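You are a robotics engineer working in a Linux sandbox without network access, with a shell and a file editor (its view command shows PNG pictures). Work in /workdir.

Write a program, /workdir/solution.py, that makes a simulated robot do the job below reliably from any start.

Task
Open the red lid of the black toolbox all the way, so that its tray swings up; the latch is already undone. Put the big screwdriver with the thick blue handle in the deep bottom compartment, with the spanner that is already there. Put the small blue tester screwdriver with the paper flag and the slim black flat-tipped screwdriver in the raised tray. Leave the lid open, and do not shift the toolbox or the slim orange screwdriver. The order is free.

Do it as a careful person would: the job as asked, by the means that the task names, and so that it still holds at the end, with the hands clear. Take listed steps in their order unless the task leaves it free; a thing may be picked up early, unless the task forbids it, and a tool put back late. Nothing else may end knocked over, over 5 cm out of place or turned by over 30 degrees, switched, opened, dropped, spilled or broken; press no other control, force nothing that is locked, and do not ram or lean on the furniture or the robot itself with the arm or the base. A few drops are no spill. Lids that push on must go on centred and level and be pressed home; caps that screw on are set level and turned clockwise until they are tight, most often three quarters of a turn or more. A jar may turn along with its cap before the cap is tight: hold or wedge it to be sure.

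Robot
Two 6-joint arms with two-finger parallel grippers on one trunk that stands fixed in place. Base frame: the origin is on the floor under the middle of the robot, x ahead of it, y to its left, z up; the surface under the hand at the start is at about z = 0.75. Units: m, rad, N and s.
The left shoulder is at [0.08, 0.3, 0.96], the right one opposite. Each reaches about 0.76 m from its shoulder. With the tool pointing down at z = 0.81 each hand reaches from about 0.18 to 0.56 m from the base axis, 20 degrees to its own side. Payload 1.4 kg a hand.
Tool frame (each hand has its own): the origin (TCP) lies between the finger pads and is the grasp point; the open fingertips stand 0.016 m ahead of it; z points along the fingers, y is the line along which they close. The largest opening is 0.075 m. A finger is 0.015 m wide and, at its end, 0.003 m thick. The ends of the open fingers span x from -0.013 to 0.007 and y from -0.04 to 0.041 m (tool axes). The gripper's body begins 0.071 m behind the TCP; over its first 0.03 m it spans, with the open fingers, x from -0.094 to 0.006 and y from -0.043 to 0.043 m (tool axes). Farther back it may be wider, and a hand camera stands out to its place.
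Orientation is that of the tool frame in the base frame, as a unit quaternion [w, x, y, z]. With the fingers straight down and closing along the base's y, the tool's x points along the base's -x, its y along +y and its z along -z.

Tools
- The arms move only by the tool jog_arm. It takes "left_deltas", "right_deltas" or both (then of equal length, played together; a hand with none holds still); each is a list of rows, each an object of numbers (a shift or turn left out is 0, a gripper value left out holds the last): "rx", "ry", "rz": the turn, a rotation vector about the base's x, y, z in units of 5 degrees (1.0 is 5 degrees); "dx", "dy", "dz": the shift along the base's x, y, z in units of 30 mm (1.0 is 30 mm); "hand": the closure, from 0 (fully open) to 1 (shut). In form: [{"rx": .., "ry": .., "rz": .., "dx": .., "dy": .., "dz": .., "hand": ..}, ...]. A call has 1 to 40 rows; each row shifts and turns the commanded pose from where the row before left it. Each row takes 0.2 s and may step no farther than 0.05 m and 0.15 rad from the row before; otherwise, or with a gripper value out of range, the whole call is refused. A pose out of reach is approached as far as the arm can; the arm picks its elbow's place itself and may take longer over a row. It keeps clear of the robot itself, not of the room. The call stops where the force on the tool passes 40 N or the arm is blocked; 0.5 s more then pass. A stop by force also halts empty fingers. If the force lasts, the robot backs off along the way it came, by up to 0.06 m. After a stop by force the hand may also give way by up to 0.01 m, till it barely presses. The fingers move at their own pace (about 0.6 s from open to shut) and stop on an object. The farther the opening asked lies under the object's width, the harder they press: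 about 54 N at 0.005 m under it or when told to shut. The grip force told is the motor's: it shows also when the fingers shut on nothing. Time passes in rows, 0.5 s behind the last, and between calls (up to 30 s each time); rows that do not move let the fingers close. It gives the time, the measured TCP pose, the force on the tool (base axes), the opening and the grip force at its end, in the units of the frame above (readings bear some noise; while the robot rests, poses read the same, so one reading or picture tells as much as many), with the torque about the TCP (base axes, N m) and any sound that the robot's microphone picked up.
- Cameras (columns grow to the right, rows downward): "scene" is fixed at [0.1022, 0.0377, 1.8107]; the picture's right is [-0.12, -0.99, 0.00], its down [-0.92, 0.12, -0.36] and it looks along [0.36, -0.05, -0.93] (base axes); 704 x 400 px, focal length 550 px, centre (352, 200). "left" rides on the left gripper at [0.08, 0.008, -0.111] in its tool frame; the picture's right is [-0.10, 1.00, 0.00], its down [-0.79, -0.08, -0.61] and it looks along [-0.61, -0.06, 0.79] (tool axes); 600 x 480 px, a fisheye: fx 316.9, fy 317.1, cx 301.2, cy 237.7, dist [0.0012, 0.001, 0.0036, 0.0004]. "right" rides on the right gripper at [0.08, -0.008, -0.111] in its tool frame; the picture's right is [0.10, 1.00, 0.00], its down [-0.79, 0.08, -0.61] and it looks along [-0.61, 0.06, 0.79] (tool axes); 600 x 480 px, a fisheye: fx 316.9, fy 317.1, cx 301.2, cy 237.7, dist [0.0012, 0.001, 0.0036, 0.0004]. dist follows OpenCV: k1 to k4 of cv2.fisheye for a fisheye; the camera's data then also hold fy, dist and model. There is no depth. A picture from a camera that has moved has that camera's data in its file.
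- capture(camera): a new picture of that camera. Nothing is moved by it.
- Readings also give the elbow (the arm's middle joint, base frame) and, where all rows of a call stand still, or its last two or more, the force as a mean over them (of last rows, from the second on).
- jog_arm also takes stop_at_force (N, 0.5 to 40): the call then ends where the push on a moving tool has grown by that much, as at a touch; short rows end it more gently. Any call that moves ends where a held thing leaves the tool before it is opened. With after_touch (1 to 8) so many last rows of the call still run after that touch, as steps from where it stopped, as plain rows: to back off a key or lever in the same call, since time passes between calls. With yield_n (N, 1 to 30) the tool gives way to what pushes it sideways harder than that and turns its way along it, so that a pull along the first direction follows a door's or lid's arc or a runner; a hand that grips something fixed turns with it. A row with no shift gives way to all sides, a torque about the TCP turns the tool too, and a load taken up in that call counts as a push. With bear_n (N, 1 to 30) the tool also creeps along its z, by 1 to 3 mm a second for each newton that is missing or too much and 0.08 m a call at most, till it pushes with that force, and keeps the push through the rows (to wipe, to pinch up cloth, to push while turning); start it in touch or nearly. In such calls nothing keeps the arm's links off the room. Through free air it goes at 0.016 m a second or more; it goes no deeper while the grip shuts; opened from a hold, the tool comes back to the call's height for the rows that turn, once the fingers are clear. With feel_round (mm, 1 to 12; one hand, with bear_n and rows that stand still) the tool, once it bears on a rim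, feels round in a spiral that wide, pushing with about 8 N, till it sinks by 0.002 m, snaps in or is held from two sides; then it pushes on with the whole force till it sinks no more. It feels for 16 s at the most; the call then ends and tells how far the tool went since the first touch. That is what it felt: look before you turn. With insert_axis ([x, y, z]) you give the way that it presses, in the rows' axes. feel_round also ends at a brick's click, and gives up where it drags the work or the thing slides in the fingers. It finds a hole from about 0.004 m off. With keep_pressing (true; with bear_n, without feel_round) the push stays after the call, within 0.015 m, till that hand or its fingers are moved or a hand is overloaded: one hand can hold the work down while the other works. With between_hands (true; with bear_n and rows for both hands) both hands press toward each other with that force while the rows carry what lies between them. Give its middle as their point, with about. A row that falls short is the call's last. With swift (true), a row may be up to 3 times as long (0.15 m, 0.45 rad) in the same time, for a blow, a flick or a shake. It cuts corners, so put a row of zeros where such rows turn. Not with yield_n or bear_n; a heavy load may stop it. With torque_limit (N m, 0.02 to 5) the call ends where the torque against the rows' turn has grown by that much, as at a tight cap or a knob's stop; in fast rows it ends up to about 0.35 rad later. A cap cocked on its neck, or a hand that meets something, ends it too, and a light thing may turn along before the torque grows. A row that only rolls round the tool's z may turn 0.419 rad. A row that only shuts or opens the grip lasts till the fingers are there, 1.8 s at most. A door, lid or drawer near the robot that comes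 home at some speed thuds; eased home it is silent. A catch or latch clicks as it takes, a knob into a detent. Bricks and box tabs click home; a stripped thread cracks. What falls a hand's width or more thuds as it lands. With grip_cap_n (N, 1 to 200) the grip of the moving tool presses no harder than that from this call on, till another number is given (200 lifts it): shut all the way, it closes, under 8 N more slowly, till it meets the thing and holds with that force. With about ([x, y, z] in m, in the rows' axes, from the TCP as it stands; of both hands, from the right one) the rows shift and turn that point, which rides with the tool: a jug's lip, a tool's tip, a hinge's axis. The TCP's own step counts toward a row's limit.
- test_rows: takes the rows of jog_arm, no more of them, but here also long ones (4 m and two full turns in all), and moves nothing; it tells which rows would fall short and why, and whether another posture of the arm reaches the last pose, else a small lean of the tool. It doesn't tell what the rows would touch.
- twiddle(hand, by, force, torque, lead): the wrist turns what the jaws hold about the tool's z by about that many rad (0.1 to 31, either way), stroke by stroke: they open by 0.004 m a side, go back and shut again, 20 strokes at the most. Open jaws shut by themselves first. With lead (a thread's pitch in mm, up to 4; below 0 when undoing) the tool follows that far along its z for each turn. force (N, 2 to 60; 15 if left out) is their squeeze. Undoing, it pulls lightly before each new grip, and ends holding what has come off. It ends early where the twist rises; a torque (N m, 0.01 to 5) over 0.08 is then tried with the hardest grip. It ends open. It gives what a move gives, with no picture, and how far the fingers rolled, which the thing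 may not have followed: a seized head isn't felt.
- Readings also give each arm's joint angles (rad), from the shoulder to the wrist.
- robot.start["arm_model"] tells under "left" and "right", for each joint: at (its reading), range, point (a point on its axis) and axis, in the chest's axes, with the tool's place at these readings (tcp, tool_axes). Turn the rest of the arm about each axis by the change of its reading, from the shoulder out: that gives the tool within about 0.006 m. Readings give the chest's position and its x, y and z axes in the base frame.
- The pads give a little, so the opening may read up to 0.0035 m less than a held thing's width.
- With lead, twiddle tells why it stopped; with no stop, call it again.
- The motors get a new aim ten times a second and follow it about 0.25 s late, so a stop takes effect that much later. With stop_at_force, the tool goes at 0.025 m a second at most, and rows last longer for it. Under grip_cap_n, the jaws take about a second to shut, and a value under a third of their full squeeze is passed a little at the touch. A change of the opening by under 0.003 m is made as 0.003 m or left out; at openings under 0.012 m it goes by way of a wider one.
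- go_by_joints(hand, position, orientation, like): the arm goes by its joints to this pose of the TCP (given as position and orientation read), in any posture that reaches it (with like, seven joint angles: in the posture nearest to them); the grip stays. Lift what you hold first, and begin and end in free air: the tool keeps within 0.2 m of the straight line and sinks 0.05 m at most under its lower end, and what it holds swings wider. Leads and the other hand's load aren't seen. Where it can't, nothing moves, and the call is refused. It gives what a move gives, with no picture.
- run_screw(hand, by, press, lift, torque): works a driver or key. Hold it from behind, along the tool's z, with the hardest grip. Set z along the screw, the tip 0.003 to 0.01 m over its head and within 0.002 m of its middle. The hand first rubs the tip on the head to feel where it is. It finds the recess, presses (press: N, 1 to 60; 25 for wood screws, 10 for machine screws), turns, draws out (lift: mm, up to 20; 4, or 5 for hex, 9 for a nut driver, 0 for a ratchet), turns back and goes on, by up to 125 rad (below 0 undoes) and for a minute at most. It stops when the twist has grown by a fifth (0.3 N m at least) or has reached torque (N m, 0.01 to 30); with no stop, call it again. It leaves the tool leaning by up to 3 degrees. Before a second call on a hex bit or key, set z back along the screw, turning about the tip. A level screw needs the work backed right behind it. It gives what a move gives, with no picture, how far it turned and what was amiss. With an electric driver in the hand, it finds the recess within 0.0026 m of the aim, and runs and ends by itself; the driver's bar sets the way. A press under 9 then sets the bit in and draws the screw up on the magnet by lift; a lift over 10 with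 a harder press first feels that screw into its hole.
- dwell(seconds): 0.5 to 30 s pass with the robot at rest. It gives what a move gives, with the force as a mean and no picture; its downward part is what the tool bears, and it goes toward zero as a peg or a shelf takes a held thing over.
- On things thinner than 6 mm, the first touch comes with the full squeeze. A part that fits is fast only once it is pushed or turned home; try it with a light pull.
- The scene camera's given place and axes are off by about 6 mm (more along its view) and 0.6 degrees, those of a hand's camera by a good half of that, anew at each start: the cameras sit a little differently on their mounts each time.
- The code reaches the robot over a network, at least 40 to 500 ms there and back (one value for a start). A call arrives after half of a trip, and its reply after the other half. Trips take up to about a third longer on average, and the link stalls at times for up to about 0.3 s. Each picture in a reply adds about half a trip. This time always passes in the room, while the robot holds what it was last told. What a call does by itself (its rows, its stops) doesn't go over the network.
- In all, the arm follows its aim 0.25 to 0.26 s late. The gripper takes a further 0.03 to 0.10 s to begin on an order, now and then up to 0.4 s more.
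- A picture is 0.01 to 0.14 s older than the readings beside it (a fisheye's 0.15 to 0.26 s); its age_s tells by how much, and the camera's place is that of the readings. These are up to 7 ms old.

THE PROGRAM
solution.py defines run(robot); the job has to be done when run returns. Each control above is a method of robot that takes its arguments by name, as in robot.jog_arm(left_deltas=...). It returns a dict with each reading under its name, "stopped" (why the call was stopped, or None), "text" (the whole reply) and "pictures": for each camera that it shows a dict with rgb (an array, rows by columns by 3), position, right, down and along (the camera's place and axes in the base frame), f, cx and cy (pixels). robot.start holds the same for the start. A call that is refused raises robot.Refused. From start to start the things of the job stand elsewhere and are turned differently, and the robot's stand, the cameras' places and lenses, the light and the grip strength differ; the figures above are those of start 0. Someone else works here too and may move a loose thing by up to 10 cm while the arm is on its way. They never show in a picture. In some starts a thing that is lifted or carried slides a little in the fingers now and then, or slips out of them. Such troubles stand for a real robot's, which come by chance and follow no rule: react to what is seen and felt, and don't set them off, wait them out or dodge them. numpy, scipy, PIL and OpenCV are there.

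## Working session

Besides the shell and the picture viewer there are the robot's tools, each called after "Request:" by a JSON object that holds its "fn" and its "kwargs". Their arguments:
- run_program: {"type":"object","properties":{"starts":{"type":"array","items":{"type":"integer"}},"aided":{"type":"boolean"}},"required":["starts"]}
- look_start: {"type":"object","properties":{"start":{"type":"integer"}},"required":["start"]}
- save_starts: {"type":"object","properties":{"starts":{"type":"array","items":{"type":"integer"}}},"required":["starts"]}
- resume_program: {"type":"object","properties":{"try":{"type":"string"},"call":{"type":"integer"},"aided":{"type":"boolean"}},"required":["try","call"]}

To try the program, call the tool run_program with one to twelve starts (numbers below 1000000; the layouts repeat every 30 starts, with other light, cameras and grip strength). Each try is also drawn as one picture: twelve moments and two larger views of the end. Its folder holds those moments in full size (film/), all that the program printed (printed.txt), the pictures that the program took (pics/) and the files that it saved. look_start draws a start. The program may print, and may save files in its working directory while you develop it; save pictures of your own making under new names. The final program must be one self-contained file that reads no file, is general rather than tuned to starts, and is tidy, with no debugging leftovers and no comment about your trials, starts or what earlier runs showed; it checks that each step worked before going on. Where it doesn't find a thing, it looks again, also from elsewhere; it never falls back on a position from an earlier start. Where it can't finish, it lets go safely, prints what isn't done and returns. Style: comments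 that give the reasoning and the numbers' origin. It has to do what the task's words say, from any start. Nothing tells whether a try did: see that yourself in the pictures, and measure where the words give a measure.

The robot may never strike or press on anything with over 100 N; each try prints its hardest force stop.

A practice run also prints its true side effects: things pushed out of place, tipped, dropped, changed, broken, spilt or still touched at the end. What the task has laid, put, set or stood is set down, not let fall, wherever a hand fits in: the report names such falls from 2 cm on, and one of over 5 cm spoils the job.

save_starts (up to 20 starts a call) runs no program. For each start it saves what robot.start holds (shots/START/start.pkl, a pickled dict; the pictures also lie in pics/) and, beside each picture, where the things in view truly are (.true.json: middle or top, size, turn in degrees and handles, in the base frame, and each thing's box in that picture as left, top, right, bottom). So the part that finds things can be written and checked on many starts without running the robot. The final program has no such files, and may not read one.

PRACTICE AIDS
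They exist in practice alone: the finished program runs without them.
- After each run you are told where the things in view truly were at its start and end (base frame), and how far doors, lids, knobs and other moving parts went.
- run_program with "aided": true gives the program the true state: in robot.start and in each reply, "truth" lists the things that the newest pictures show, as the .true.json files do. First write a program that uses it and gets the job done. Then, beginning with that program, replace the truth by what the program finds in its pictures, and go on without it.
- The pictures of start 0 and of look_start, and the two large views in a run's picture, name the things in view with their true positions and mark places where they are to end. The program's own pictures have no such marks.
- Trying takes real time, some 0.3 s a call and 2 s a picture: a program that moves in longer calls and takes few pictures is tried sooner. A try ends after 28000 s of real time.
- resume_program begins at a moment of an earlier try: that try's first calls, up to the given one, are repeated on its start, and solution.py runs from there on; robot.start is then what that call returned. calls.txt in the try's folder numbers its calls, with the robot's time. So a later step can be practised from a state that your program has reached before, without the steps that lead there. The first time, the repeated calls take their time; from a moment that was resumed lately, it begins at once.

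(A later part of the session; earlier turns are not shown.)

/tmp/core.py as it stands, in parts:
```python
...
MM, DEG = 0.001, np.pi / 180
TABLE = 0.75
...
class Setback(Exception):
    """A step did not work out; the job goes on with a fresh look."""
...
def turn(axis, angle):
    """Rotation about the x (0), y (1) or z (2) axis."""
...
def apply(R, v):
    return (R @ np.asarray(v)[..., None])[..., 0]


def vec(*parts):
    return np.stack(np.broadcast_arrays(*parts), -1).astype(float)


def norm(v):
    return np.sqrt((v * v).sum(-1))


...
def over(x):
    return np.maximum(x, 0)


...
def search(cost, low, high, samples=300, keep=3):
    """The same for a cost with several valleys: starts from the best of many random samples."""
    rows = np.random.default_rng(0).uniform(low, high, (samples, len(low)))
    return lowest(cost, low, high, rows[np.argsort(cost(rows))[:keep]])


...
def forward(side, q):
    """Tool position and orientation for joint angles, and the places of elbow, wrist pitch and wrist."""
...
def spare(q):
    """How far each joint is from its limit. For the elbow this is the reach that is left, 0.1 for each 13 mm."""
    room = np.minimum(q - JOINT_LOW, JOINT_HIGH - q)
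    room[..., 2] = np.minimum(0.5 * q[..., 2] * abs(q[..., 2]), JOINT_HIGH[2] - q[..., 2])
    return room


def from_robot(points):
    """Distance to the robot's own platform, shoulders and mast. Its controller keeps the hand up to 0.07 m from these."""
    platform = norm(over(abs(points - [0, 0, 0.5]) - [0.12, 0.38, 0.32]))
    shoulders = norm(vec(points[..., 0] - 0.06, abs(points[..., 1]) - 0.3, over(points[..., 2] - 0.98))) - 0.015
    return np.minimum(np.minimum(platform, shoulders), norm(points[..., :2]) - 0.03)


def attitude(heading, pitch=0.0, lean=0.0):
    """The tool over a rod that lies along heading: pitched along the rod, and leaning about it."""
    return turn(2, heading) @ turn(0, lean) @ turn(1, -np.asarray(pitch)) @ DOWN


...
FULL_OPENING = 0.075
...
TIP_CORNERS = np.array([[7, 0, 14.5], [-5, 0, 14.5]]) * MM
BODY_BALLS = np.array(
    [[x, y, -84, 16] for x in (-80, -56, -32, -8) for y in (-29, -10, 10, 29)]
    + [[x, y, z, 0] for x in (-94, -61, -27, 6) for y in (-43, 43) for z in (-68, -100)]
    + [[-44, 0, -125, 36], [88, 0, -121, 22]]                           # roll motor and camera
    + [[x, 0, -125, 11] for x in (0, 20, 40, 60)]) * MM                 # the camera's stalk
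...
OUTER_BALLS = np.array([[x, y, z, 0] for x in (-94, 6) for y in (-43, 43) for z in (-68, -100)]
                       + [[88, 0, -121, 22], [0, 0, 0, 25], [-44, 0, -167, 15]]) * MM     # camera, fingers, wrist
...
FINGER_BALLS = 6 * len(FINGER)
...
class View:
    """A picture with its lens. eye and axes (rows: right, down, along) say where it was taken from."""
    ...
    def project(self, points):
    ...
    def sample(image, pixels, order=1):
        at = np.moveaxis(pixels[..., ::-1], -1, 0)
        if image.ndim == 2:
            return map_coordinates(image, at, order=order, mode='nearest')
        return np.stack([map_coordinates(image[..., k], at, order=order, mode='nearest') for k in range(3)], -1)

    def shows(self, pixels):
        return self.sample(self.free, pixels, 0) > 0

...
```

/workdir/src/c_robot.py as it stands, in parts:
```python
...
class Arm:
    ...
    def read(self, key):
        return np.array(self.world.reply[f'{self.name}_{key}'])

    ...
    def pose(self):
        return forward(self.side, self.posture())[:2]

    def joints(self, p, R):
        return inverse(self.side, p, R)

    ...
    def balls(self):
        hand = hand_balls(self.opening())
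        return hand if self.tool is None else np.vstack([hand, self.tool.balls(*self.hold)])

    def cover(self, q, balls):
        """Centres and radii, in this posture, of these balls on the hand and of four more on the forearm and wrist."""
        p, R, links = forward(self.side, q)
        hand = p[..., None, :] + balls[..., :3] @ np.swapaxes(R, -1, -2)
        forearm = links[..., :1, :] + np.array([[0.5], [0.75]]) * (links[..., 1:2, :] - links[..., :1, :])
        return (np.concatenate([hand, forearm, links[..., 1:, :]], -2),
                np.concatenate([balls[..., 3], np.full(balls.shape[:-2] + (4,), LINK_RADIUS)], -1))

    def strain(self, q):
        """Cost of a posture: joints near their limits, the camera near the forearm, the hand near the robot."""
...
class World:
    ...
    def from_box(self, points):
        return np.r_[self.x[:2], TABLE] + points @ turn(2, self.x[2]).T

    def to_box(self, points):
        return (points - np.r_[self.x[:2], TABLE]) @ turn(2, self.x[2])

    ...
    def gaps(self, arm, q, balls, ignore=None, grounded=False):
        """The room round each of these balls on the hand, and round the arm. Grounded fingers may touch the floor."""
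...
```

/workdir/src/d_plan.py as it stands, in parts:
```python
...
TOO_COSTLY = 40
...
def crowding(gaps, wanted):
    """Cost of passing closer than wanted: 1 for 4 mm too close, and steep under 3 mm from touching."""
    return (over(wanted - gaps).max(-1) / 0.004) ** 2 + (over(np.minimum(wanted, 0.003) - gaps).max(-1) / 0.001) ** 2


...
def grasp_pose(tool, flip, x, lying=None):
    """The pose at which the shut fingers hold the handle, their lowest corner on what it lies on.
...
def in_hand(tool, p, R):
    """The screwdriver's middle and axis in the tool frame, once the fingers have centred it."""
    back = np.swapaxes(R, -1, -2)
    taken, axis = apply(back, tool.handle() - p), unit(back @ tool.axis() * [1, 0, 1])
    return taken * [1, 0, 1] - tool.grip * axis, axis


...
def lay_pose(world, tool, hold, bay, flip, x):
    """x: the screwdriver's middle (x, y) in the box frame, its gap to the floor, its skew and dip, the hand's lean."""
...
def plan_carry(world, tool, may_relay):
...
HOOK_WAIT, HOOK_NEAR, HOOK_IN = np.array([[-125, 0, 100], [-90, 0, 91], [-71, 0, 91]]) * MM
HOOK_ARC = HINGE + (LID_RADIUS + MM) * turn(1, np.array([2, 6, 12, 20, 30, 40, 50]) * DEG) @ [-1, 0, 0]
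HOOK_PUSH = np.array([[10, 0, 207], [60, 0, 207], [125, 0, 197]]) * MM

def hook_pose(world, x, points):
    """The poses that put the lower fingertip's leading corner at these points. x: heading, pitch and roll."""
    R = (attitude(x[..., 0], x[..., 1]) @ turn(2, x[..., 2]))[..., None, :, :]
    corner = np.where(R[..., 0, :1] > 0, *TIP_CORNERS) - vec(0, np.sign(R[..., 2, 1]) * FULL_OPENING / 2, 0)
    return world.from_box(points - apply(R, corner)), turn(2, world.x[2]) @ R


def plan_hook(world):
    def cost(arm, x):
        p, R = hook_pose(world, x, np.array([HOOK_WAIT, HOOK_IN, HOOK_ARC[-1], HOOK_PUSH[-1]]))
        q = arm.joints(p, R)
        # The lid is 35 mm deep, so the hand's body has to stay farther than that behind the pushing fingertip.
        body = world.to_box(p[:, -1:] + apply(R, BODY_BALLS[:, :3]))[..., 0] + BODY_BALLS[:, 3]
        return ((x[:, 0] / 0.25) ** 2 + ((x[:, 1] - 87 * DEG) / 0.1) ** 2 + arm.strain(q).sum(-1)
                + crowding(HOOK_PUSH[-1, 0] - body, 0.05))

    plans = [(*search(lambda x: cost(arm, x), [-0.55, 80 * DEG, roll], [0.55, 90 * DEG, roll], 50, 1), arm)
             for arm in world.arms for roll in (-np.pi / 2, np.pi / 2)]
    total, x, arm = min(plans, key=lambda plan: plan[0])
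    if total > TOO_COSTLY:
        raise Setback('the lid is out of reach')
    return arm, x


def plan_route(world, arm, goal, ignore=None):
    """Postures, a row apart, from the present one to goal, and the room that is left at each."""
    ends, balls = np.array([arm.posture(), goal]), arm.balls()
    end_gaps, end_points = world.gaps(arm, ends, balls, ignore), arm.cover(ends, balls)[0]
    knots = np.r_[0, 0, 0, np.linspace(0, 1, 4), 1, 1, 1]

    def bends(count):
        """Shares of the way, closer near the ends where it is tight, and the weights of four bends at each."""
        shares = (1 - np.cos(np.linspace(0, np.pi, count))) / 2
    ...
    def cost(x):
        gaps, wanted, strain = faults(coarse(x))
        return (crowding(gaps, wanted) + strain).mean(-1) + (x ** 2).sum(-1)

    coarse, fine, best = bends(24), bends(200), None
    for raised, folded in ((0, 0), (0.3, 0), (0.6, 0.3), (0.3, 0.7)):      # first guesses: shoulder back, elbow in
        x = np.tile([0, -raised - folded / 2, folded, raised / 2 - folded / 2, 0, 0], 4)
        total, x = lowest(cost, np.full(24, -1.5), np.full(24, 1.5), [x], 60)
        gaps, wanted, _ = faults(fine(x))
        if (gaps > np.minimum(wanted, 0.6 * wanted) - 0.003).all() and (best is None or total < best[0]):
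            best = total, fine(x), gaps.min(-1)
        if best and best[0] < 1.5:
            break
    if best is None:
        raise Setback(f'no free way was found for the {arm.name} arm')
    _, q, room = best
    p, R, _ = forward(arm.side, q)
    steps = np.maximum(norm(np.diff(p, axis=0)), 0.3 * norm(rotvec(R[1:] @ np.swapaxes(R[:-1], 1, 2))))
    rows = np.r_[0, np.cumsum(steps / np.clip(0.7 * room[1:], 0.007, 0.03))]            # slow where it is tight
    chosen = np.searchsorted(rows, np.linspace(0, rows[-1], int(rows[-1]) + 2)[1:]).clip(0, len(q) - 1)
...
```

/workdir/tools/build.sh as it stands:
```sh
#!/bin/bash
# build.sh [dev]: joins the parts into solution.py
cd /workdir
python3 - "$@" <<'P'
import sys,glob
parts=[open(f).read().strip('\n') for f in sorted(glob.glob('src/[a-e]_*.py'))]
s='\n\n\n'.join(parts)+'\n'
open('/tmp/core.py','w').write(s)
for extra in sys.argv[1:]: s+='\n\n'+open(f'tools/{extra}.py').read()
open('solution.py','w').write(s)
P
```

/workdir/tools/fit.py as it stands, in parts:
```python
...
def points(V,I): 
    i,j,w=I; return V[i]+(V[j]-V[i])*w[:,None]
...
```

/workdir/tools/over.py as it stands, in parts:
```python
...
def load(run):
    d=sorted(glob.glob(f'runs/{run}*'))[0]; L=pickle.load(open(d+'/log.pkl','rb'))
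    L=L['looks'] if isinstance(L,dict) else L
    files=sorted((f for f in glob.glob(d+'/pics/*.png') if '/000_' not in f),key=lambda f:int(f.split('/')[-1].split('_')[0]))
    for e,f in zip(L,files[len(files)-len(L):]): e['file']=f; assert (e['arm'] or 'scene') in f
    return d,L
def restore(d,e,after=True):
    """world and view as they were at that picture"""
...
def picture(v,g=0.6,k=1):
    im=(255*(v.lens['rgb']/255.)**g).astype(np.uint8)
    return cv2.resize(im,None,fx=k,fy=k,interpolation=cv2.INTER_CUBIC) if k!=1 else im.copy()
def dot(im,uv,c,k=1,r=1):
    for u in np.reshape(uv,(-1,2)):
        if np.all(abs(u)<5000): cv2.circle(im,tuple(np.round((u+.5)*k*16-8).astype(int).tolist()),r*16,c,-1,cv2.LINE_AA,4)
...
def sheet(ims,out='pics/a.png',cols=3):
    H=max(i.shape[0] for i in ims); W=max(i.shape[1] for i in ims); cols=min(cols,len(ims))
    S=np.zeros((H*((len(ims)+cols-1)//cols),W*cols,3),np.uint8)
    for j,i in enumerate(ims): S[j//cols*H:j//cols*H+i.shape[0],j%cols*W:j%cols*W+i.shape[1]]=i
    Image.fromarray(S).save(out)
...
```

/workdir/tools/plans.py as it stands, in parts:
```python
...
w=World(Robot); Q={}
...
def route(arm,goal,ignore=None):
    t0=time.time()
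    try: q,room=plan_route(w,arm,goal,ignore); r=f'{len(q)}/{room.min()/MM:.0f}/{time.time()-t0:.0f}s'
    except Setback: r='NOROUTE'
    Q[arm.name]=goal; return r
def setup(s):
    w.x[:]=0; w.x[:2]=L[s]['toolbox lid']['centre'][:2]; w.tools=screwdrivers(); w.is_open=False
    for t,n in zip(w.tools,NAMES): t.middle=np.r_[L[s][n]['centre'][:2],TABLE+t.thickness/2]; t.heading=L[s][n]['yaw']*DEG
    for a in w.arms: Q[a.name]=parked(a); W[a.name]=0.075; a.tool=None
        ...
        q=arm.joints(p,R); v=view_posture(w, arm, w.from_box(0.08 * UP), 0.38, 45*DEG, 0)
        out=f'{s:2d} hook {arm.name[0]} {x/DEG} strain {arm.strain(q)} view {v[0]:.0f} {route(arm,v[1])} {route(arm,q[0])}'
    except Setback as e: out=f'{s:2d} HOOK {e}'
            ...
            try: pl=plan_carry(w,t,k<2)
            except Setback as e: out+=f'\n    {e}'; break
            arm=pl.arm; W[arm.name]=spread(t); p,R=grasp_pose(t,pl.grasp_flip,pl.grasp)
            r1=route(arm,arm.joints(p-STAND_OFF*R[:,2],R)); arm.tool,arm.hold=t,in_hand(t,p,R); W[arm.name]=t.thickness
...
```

```bash
cd /workdir; grep -h HOOK runs/010_start24/printed.txt runs/010_start18/printed.txt runs/010_start1/printed.txt; cat > /tmp/h2.py <<'P'
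import sys; sys.path.insert(0,'tools')
from plans import *
for s in (24,18,2,1):
  setup(s); print(s,w.x[:2])
  for arm in w.arms:
    for roll in (-np.pi/2,np.pi/2):
        def cost(x):
            p, R = hook_pose(w, x, np.array([HOOK_WAIT, HOOK_IN, HOOK_ARC[-1], HOOK_PUSH[-1]]))
            q = arm.joints(p, R)
            body = w.to_box(p[:, -1:] + apply(R, BODY_BALLS[:, :3]))[..., 0] + BODY_BALLS[:, 3]
            return ((x[:, 0] / 0.25) ** 2 + ((x[:, 1] - 87 * DEG) / 0.1) ** 2 + arm.strain(q).sum(-1) + crowding(HOOK_PUSH[-1, 0] - body, 0.05))
        c,x=search(cost,[-0.55, 80 * DEG, roll], [0.55, 90 * DEG, roll], 50, 1)
        p,R=hook_pose(w,x,np.array([HOOK_WAIT, HOOK_IN, HOOK_ARC[-1], HOOK_PUSH[-1]])); q=arm.joints(p,R)
        pts=p[..., None, :] + OUTER_BALLS[:, :3] @ np.swapaxes(R, -1, -2); o=from_robot(pts)-OUTER_BALLS[:,3]
        print(arm.name,f'{c:.0f}',x/DEG,arm.strain(q),o.min(-1)/MM,o.argmin(-1),pts[0,o[0].argmin()]/MM,spare(q).min(0)*100)
P
python3 /tmp/h2.py
```

```text
[  7    15s] HOOK right [-22.3  80.  -90. ] 0.0s
[  8    17s] HOOK left [-18.2  89.6 -90. ] 0.0s
[ 16    48s] HOOK left [-10.9  88.2 -90. ] 0.0s
[  8    16s] HOOK left [-7.6 81.9 90. ] 0.1s
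[ 36    74s] HOOK left [ -0.  87. -90.] 0.0s
[ 42    95s] HOOK left [ -0.  87. -90.] 0.0s
[ 48   116s] HOOK left [ -0.  87. -90.] 0.0s
[ 54   137s] HOOK left [ -0.  87. -90.] 0.0s
[ 60   158s] HOOK left [ -0.  87. -90.] 0.0s
[ 66   180s] HOOK left [ -0.  87. -90.] 0.0s
[ 72   202s] HOOK left [ -0.  87. -90.] 0.0s
[ 78   224s] HOOK left [ -0.  87. -90.] 0.0s
[ 84   246s] HOOK left [ -0.  87. -90.] 0.0s
24 [ 1. -0.]
left 1316 [-30.  90. -90.] [   0.    0.    0. 1276.] [125. 171. 260. 392.] [8 8 8 8] [ 250. -310.  887.] [ 86.  53. -45.  53.  84.  49.]
left 2719 [-32.  90.  90.] [   0.    1.   66. 2647.] [116. 162. 254. 383.] [10 10 10 10] [ 233. -247.  887.] [ 73.  53. -68.  79.  73.  49.]
right 44 [-23.  80. -90.] [5. 0. 0. 0.] [145. 189. 274. 411.] [8 8 8 8] [ 261. -333.  910.] [153. 137.  24.   5.  60.  61.]
right 48 [24. 80. 90.] [6. 0. 0. 0.] [145. 189. 274. 411.] [8 8 8 8] [ 260. -264.  910.] [155. 137.  24.   5.  60.  62.]
18 [ 0. -0.]
left 1 [-13.  88. -90.] [0. 0. 0. 0.] [ 90. 130. 223. 353.] [10 10  8 10] [ 196. -147.  892.] [73. 81. 14. 41. 40. 44.]
left 11 [-32.  90.  90.] [1. 0. 0. 5.] [ 77. 115. 228. 338.] [10 10 10 10] [ 183. -174.  887.] [68. 70.  5. 42. 68. 49.]
right 8 [-14.  80. -90.] [1. 1. 0. 0.] [111. 151. 230. 372.] [8 8 8 8] [ 218. -284.  910.] [119. 148.  16.   8.  41.  61.]
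right 568 [32. 80. 90.] [388.  78.   0.   0.] [104. 141. 234. 364.] [8 8 8 8] [ 207. -212.  910.] [173. 147.   4. -20.  65.  62.]
2 [ 0. -0.]
left 1 [ -9.  88. -90.] [0. 0. 0. 0.] [ 89. 127. 227. 350.] [10 10  8 10] [ 193. -147.  894.] [72. 83. 16. 44. 33. 42.]
left 6 [-31.  89.  90.] [0. 0. 0. 1.] [ 80. 117. 230. 340.] [10 10 10 10] [ 183. -165.  891.] [69. 77. 10. 43. 68. 50.]
right 6 [-13.  80. -90.] [1. 1. 0. 0.] [112. 150. 232. 373.] [ 8 10  8 10] [ 219. -277.  910.] [116. 148.  17.   9.  41.  61.]
right 700 [32. 80. 90.] [494. 104.   0.   0.] [104. 141. 237. 364.] [8 8 8 8] [ 207. -202.  910.] [179. 146.   3. -24.  70.  62.]
1 [ 0. -0.]
left 7 [-12.  80. -90.] [4. 0. 0. 0.] [ 73.  93. 193. 310.] [ 7  8 10 10] [177. -88. 864.] [ 64. 138.  66.  42.  33.  11.]
left 9 [ 0. 82. 90.] [8. 0. 0. 0.] [ 70.  84. 203. 297.] [ 5 10 10 10] [177. -89. 861.] [ 56. 114.  53.  99.   7.  69.]
right 5 [ -0.  80. -90.] [4. 0. 0. 0.] [ 73.  89. 188. 301.] [ 7 10 10 10] [ 177. -111.  864.] [ 67. 152.  33.  28.  18.  62.]
right 170 [-19.  87.  90.] [118.  50.   0.   0.] [ 43.  63. 185. 277.] [ 1 10 10 10] [ 150. -159.  850.] [ 64. 136.  25.   8.   1.   7.]
```

```bash
cd /workdir; python3 - <<'P'
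d=open('src/d_plan.py').read()
old=d[d.index('def hook_pose('):d.index('def plan_route(')]
new='''def hook_pose(world, x, points):
    """The poses that put the lower fingertip's leading corner at these points.

    x: the hand's heading at the catch and over the tray, its pitch and its roll.
    """
    first, last, pitch, roll = np.moveaxis(x, -1, 0)[..., None]
    R = attitude(first + (last - first) * np.clip(points[:, 0] / 0.1, 0, 1), pitch) @ turn(2, roll)
    corner = np.where(R[..., 0, :1] > 0, *TIP_CORNERS) - vec(0, np.sign(R[..., 2, 1]) * FULL_OPENING / 2, 0)
    return world.from_box(points - apply(R, corner)), turn(2, world.x[2]) @ R


def plan_hook(world):
    def cost(arm, x):
        p, R = hook_pose(world, x, np.array([HOOK_WAIT, HOOK_IN, HOOK_ARC[-1], HOOK_PUSH[-1]]))
        # The lid is 35 mm deep, so the hand's body has to stay farther than that behind the pushing fingertip.
        body = world.to_box(p[:, -1:] + apply(R[:, -1:], BODY_BALLS[:, :3]))[..., 0] + BODY_BALLS[:, 3]
        style = ((x[:, :3] - [0, 0, 87 * DEG]) / [0.25, 0.4, 0.1]) ** 2
        return style.sum(-1) + arm.strain(arm.joints(p, R)).sum(-1) + crowding(HOOK_PUSH[-1, 0] - body, 0.05)

    plans = [(*search(lambda x: cost(arm, x), [-0.55, -0.55, 80 * DEG, roll], [0.55, 0.55, 90 * DEG, roll], 100, 1), arm)
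             for arm in world.arms for roll in (-np.pi / 2, np.pi / 2)]
    total, x, arm = min(plans, key=lambda plan: plan[0])
    if total > TOO_COSTLY:
        raise Setback('the lid is out of reach')
    return arm, x


'''
d=d.replace(old,new)
d=d.replace('''        return (crowding(gaps, wanted) + strain).mean(-1) + (x ** 2).sum(-1)
''','''        short = (over(wanted - gaps).max(-1) / 0.007) ** 2 + (over(np.minimum(wanted, 0.013) - gaps).max(-1) / 0.0006) ** 2
        return (short + strain).mean(-1) + (x ** 2).sum(-1)
''')
d=d.replace("if (gaps > np.minimum(wanted, 0.6 * wanted) - 0.003).all() and","if (gaps > np.minimum(wanted, 0.013) - 0.004).all() and")
d=d.replace("if best and best[0] < 1.5:","if best and best[0] < 3:")
open('src/d_plan.py','w').write(d)
p=open('tools/plans.py').read()
p=p.replace("r=f'{len(q)}/{room.min()/MM:.0f}/{time.time()-t0:.0f}s'","r=f'{len(q)}/{room.min()/MM:.0f}/{room[len(room)//4:-len(room)//4].min()/MM:.0f}/{time.time()-t0:.0f}s'")
p=p.replace("""out+=f'\\n    {t.name[4:12]} {arm.name[0]} {pl.bay[:3]} {pl.cost:5.1f} {pl.grasp/[DEG,DEG,MM]} {pl.lay/[MM,MM,MM,DEG,DEG,DEG]} {r1} {r2}'""","""out+=f' |{t.name[4:7]} {arm.name[0]}{pl.bay[:3]} {pl.cost:.0f} {r2}'+(' NOROUTE1' if r1=='NOROUTE' else '')""")
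p=p.replace("""out=f'{s:2d} hook {arm.name[0]} {x/DEG} strain {arm.strain(q)} view {v[0]:.0f} {route(arm,v[1])} {route(arm,q[0])}'""","""route(arm,v[1]); out=f'{s:2d} {arm.name[0]} {x[:3]/DEG} {arm.strain(q).sum():.0f} {route(arm,q[0])}'""")
open('tools/plans.py','w').write(p)
P
tools/build.sh dev
export OMP_NUM_THREADS=1; (python3 tools/plans.py 24 1 18 8 19 20 26 > /tmp/pa.txt 2>&1 &  python3 tools/plans.py 23 25 28 29 11 6 7 > /tmp/pb.txt 2>&1; wait); cat /tmp/pa.txt /tmp/pb.txt | tr -s ' '
```

```text
24 r [-27. -0. 80.] 0 19/34/40/1s |big rbot 5 47/6/39/2s |sli rtra 7 19/9/29/1s |blu rtra 3 51/8/34/1s
 1 r [-0. -1. 80.] 4 20/34/39/0s |big lbot 5 22/7/32/2s |sli ltra 4 25/8/36/1s |blu rtra 2 20/9/23/1s
18 l [ -3. -16. 88.] 0 13/34/40/0s |big rbot 6 25/7/37/2s |sli rtra 9 18/8/32/1s |blu rtra 2 22/8/28/1s
 8 l [-0. -0. 87.] 0 22/34/40/0s |big lbot 9 36/7/17/1s |sli ltra 6 21/9/38/1s |blu rtra 5 20/9/38/1s
19 r [ 0. -1. 85.] 0 18/34/39/1s |big ltab 16 21/9/15/0s |big rbot 13 20/5/17/1s |sli ltab 14 17/8/39/1s |sli rtra 10 21/9/40/1s |blu rtra 11 21/9/35/1s
20 l [-2. -7. 87.] 0 14/34/40/0s |big rbot 9 26/5/28/4s |sli rtra 3 22/8/33/2s |blu rtra 3 18/8/32/1s
26 r [-0. 9. 88.] 0 15/34/40/1s |big lbot 6 23/3/32/2s |sli ltra 6 20/10/38/1s |blu ltra 6 19/6/27/1s
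23 r [ 0. 4. 86.] 0 22/34/40/1s |big ltab 13 30/8/39/1s |big rbot 11 18/6/24/4s |sli ltab 9 19/8/39/1s |sli rtra 7 16/10/34/1s |blu rtra 9 39/6/34/1s
25 l [ 0. -1. 87.] 0 16/34/40/0s |big ltab 8 35/9/16/1s |big rbot 6 32/5/34/2s |sli ltab 8 28/8/35/1s |sli rtra 5 21/9/37/1s |blu rtra 6 16/9/28/1s
28 r [-0. -0. 87.] 0 22/34/40/0s |big ltab 11 32/9/20/2s |big rbot 6 19/4/22/1s |sli ltra 7 18/10/36/1s |blu rtra 6 26/8/21/1s
29 r [-0. -0. 87.] 0 22/34/40/1s |big lbot 6 24/4/25/2s |sli ltra 5 23/9/38/1s |blu rtra 5 16/8/30/2s
11 l [-0. -0. 87.] 0 22/34/40/0s |big lbot 6 22/4/31/2s |sli ltra 7 37/10/36/1s |blu rtra 4 31/8/23/1s
 6 r [-9. -0. 83.] 0 20/34/40/1s |big rbot 10 22/6/32/2s |sli ltab 8 23/8/35/1s |sli rtra 4 15/9/25/2s |blu rtra 6 17/7/39/2s
 7 r [-11. 0. 81.] 0 20/34/39/1s |big rbot 9 25/7/36/3s |sli ltab 13 18/8/20/0s |sli rtra 4 48/9/39/1s |blu rtra 5 19/9/27/1s
```

```bash
cd /workdir; cat > /tmp/h3.py <<'P'
import sys; sys.path.insert(0,'tools')
from plans import *
for s in (26,29,20):
    setup(s); w.is_open=True; t=w.tools[0]
    pl=plan_carry(w,t,False); arm=pl.arm; p,R=grasp_pose(t,pl.grasp_flip,pl.grasp)
    Q[arm.name]=arm.joints(p-0.03*R[:,2],R); arm.tool,arm.hold=t,in_hand(t,p,R); W[arm.name]=t.thickness
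    P,R2=lay_pose(w,t,arm.hold,pl.bay,pl.lay_flip,pl.lay)
    q,room=plan_route(w,arm,arm.joints(P,R2)); b=arm.balls()
    print(s,pl.lay/[MM,MM,MM,DEG,DEG,DEG],len(b))
    for k in q[-13::2]:
        g=w.gaps(arm,k,b); i=g.argmin(); pts,r=arm.cover(k,b)
        print('  tcp',w.to_box(forward(arm.side,k)[0])/MM,f'gap {g[i]/MM:.0f} ball {i}',w.to_box(pts[i])/MM,f'hand {g[:FINGER_BALLS+len(BODY_BALLS)].min()/MM:.0f}')
P
python3 /tmp/h3.py
```

```text
26 [ 0. -5. 13. -2.  4. 12.] 96
  tcp [  1. 143. 176.] gap 41 ball 5 [ 15. 131. 165.] hand 41
  tcp [ -6.  89. 173.] gap 40 ball 86 [  8. 122. 173.] hand 43
  tcp [-15.  44. 148.] gap 40 ball 86 [ -7.  79. 146.] hand 40
  tcp [ -9.  32. 101.] gap 33 ball 25 [ 10.  60. 140.] hand 33
  tcp [-4. 32. 68.] gap 19 ball 40 [-48.  18. 109.] hand 19
  tcp [-1. 33. 49.] gap 10 ball 78 [-58.  16. 103.] hand 10
  tcp [ 1. 34. 36.] gap 3 ball 4 [-11.  31.  18.] hand 3
29 [  5.   4.  13.  -4.   4. -10.] 96
  tcp [  7.  40. 186.] gap 44 ball 4 [ 26.  41. 175.] hand 44
  tcp [ -5. -10. 174.] gap 40 ball 95 [  6.  95. 153.] hand 41
  tcp [-15. -47. 138.] gap 40 ball 4 [  3. -48. 126.] hand 40
  tcp [-10. -51.  95.] gap 26 ball 86 [-13. -88.  95.] hand 30
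  tcp [ -5. -45.  67.] gap 16 ball 78 [ 28. -17. 135.] hand 16
  tcp [ -1. -39.  49.] gap 12 ball 78 [ 32. -12. 117.] hand 12
  tcp [  1. -34.  36.] gap 4 ball 5 [-10. -31.  18.] hand 4
20 [ 33.   0.   8.   4.   3. -27.] 96
  tcp [  5.  -7. 191.] gap 42 ball 86 [ 16. -46. 181.] hand 54
  tcp [ -9. -30. 149.] gap 32 ball 4 [ 12. -27. 142.] hand 32
  tcp [ -2. -37. 114.] gap 25 ball 4 [ 18. -34. 106.] hand 25
  tcp [ 10. -37.  82.] gap 22 ball 28 [ 21. -20. 114.] hand 22
  tcp [ 20. -36.  60.] gap 14 ball 34 [ 29. -13. 104.] hand 14
  tcp [ 27. -34.  46.] gap 9 ball 78 [ 35.  -1. 119.] hand 9
  tcp [ 32. -33.  35.] gap 5 ball 78 [ 39.   1. 108.] hand 5
```

```bash
cd /workdir; cat > /tmp/h4.py <<'P'
import sys; sys.path.insert(0,'tools')
from over import *
ims=[]
for run in ('009','010_start18'):
    d,L=load(run)
    held=[e for e in L if e['tool'] is not None]
    for e in held[::2][:3]:
        w,v=restore(d,e); im=picture(v); p,R=v.arm.pose(); t=v.arm.tool
        dot(im,v.project(p+t.balls(*v.arm.hold)[::3,:3]@R.T),(0,255,255)); ims.append(im[:, 60:540])
sheet(ims)
P
python3 /tmp/h4.py
```

```text
(no output)
```

View /workdir/pics/a.png

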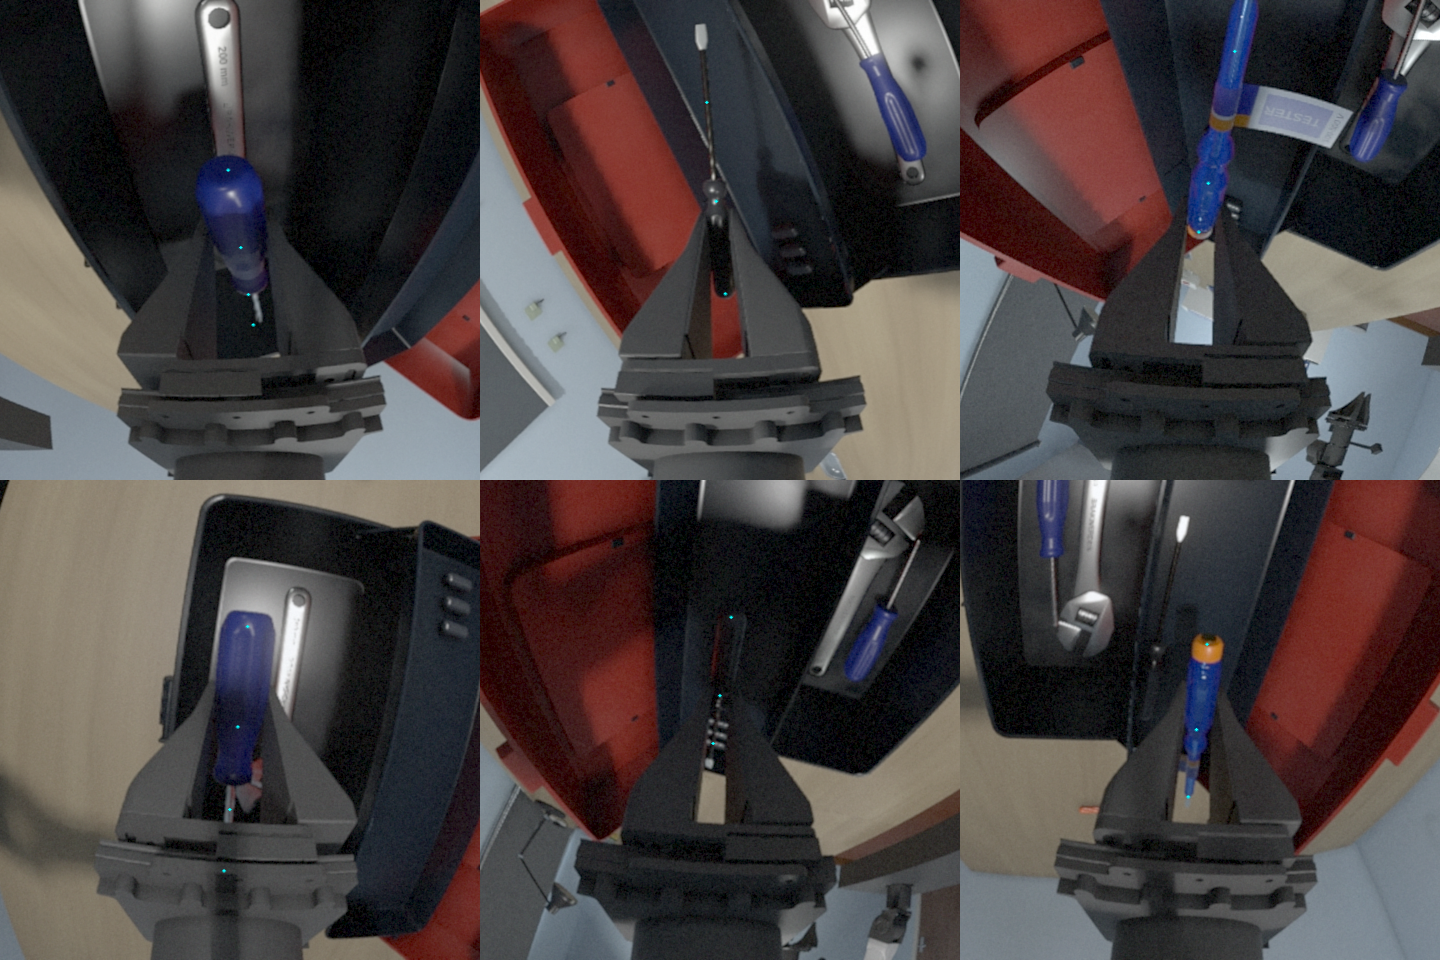

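```bash
cd /workdir; cat > /tmp/b1.py <<'P'
import sys; sys.path.insert(0,'tools')
from over import *
ims=[]
for s in (0,1,6,19,24,18,3,11):
    r=pickle.load(open(f'shots/{s}/start.pkl','rb')); v=View(r['pictures']['scene'],None)
    cell=0.003; grid=vec(np.arange(0.15,0.9,cell)[::-1,None],np.arange(-0.7,0.7,cell)[::-1],TABLE)
    px=v.project(grid); c=v.sample(v.log,px); sh=v.shows(px)
    hue=cv2.blur(c[...,::2]-c[...,1:2],(3,3)); m=np.median(hue[sh],0); d=norm(hue-m)
    bare=(d<0.14)&sh
    cl=cv2.morphologyEx(cv2.morphologyEx(bare.astype(np.uint8),cv2.MORPH_OPEN,np.ones((3,3),np.uint8)),cv2.MORPH_CLOSE,cv2.getStructuringElement(cv2.MORPH_ELLIPSE,(13,13)))
    im=np.clip(np.exp(c)*1.4,0,255).astype(np.uint8); im[cl==0]=im[cl==0]//2+np.uint8([0,0,110]); ims.append(im); print(s,m*100,np.percentile(d[cl>0],[50,90,99])*100)
sheet(ims,cols=3)
P
python3 /tmp/b1.py
```

```text
0 [  9.9 -19.8] [ 3.6  5.7 21.9]
1 [  7.8 -16.3] [ 2.6  5.8 22.2]
6 [  1.9 -11.5] [ 3.1  5.3 35.4]
19 [  8.  -15.3] [ 3.5  5.8 24.3]
24 [  9.5 -16.7] [ 2.2  5.2 20.1]
18 [ 12.3 -21.6] [ 2.9  5.9 29.3]
3 [  7.1 -18.6] [ 3.2  5.5 21.4]
11 [ 18.  -24.1] [ 3.2  7.  22.8]
```

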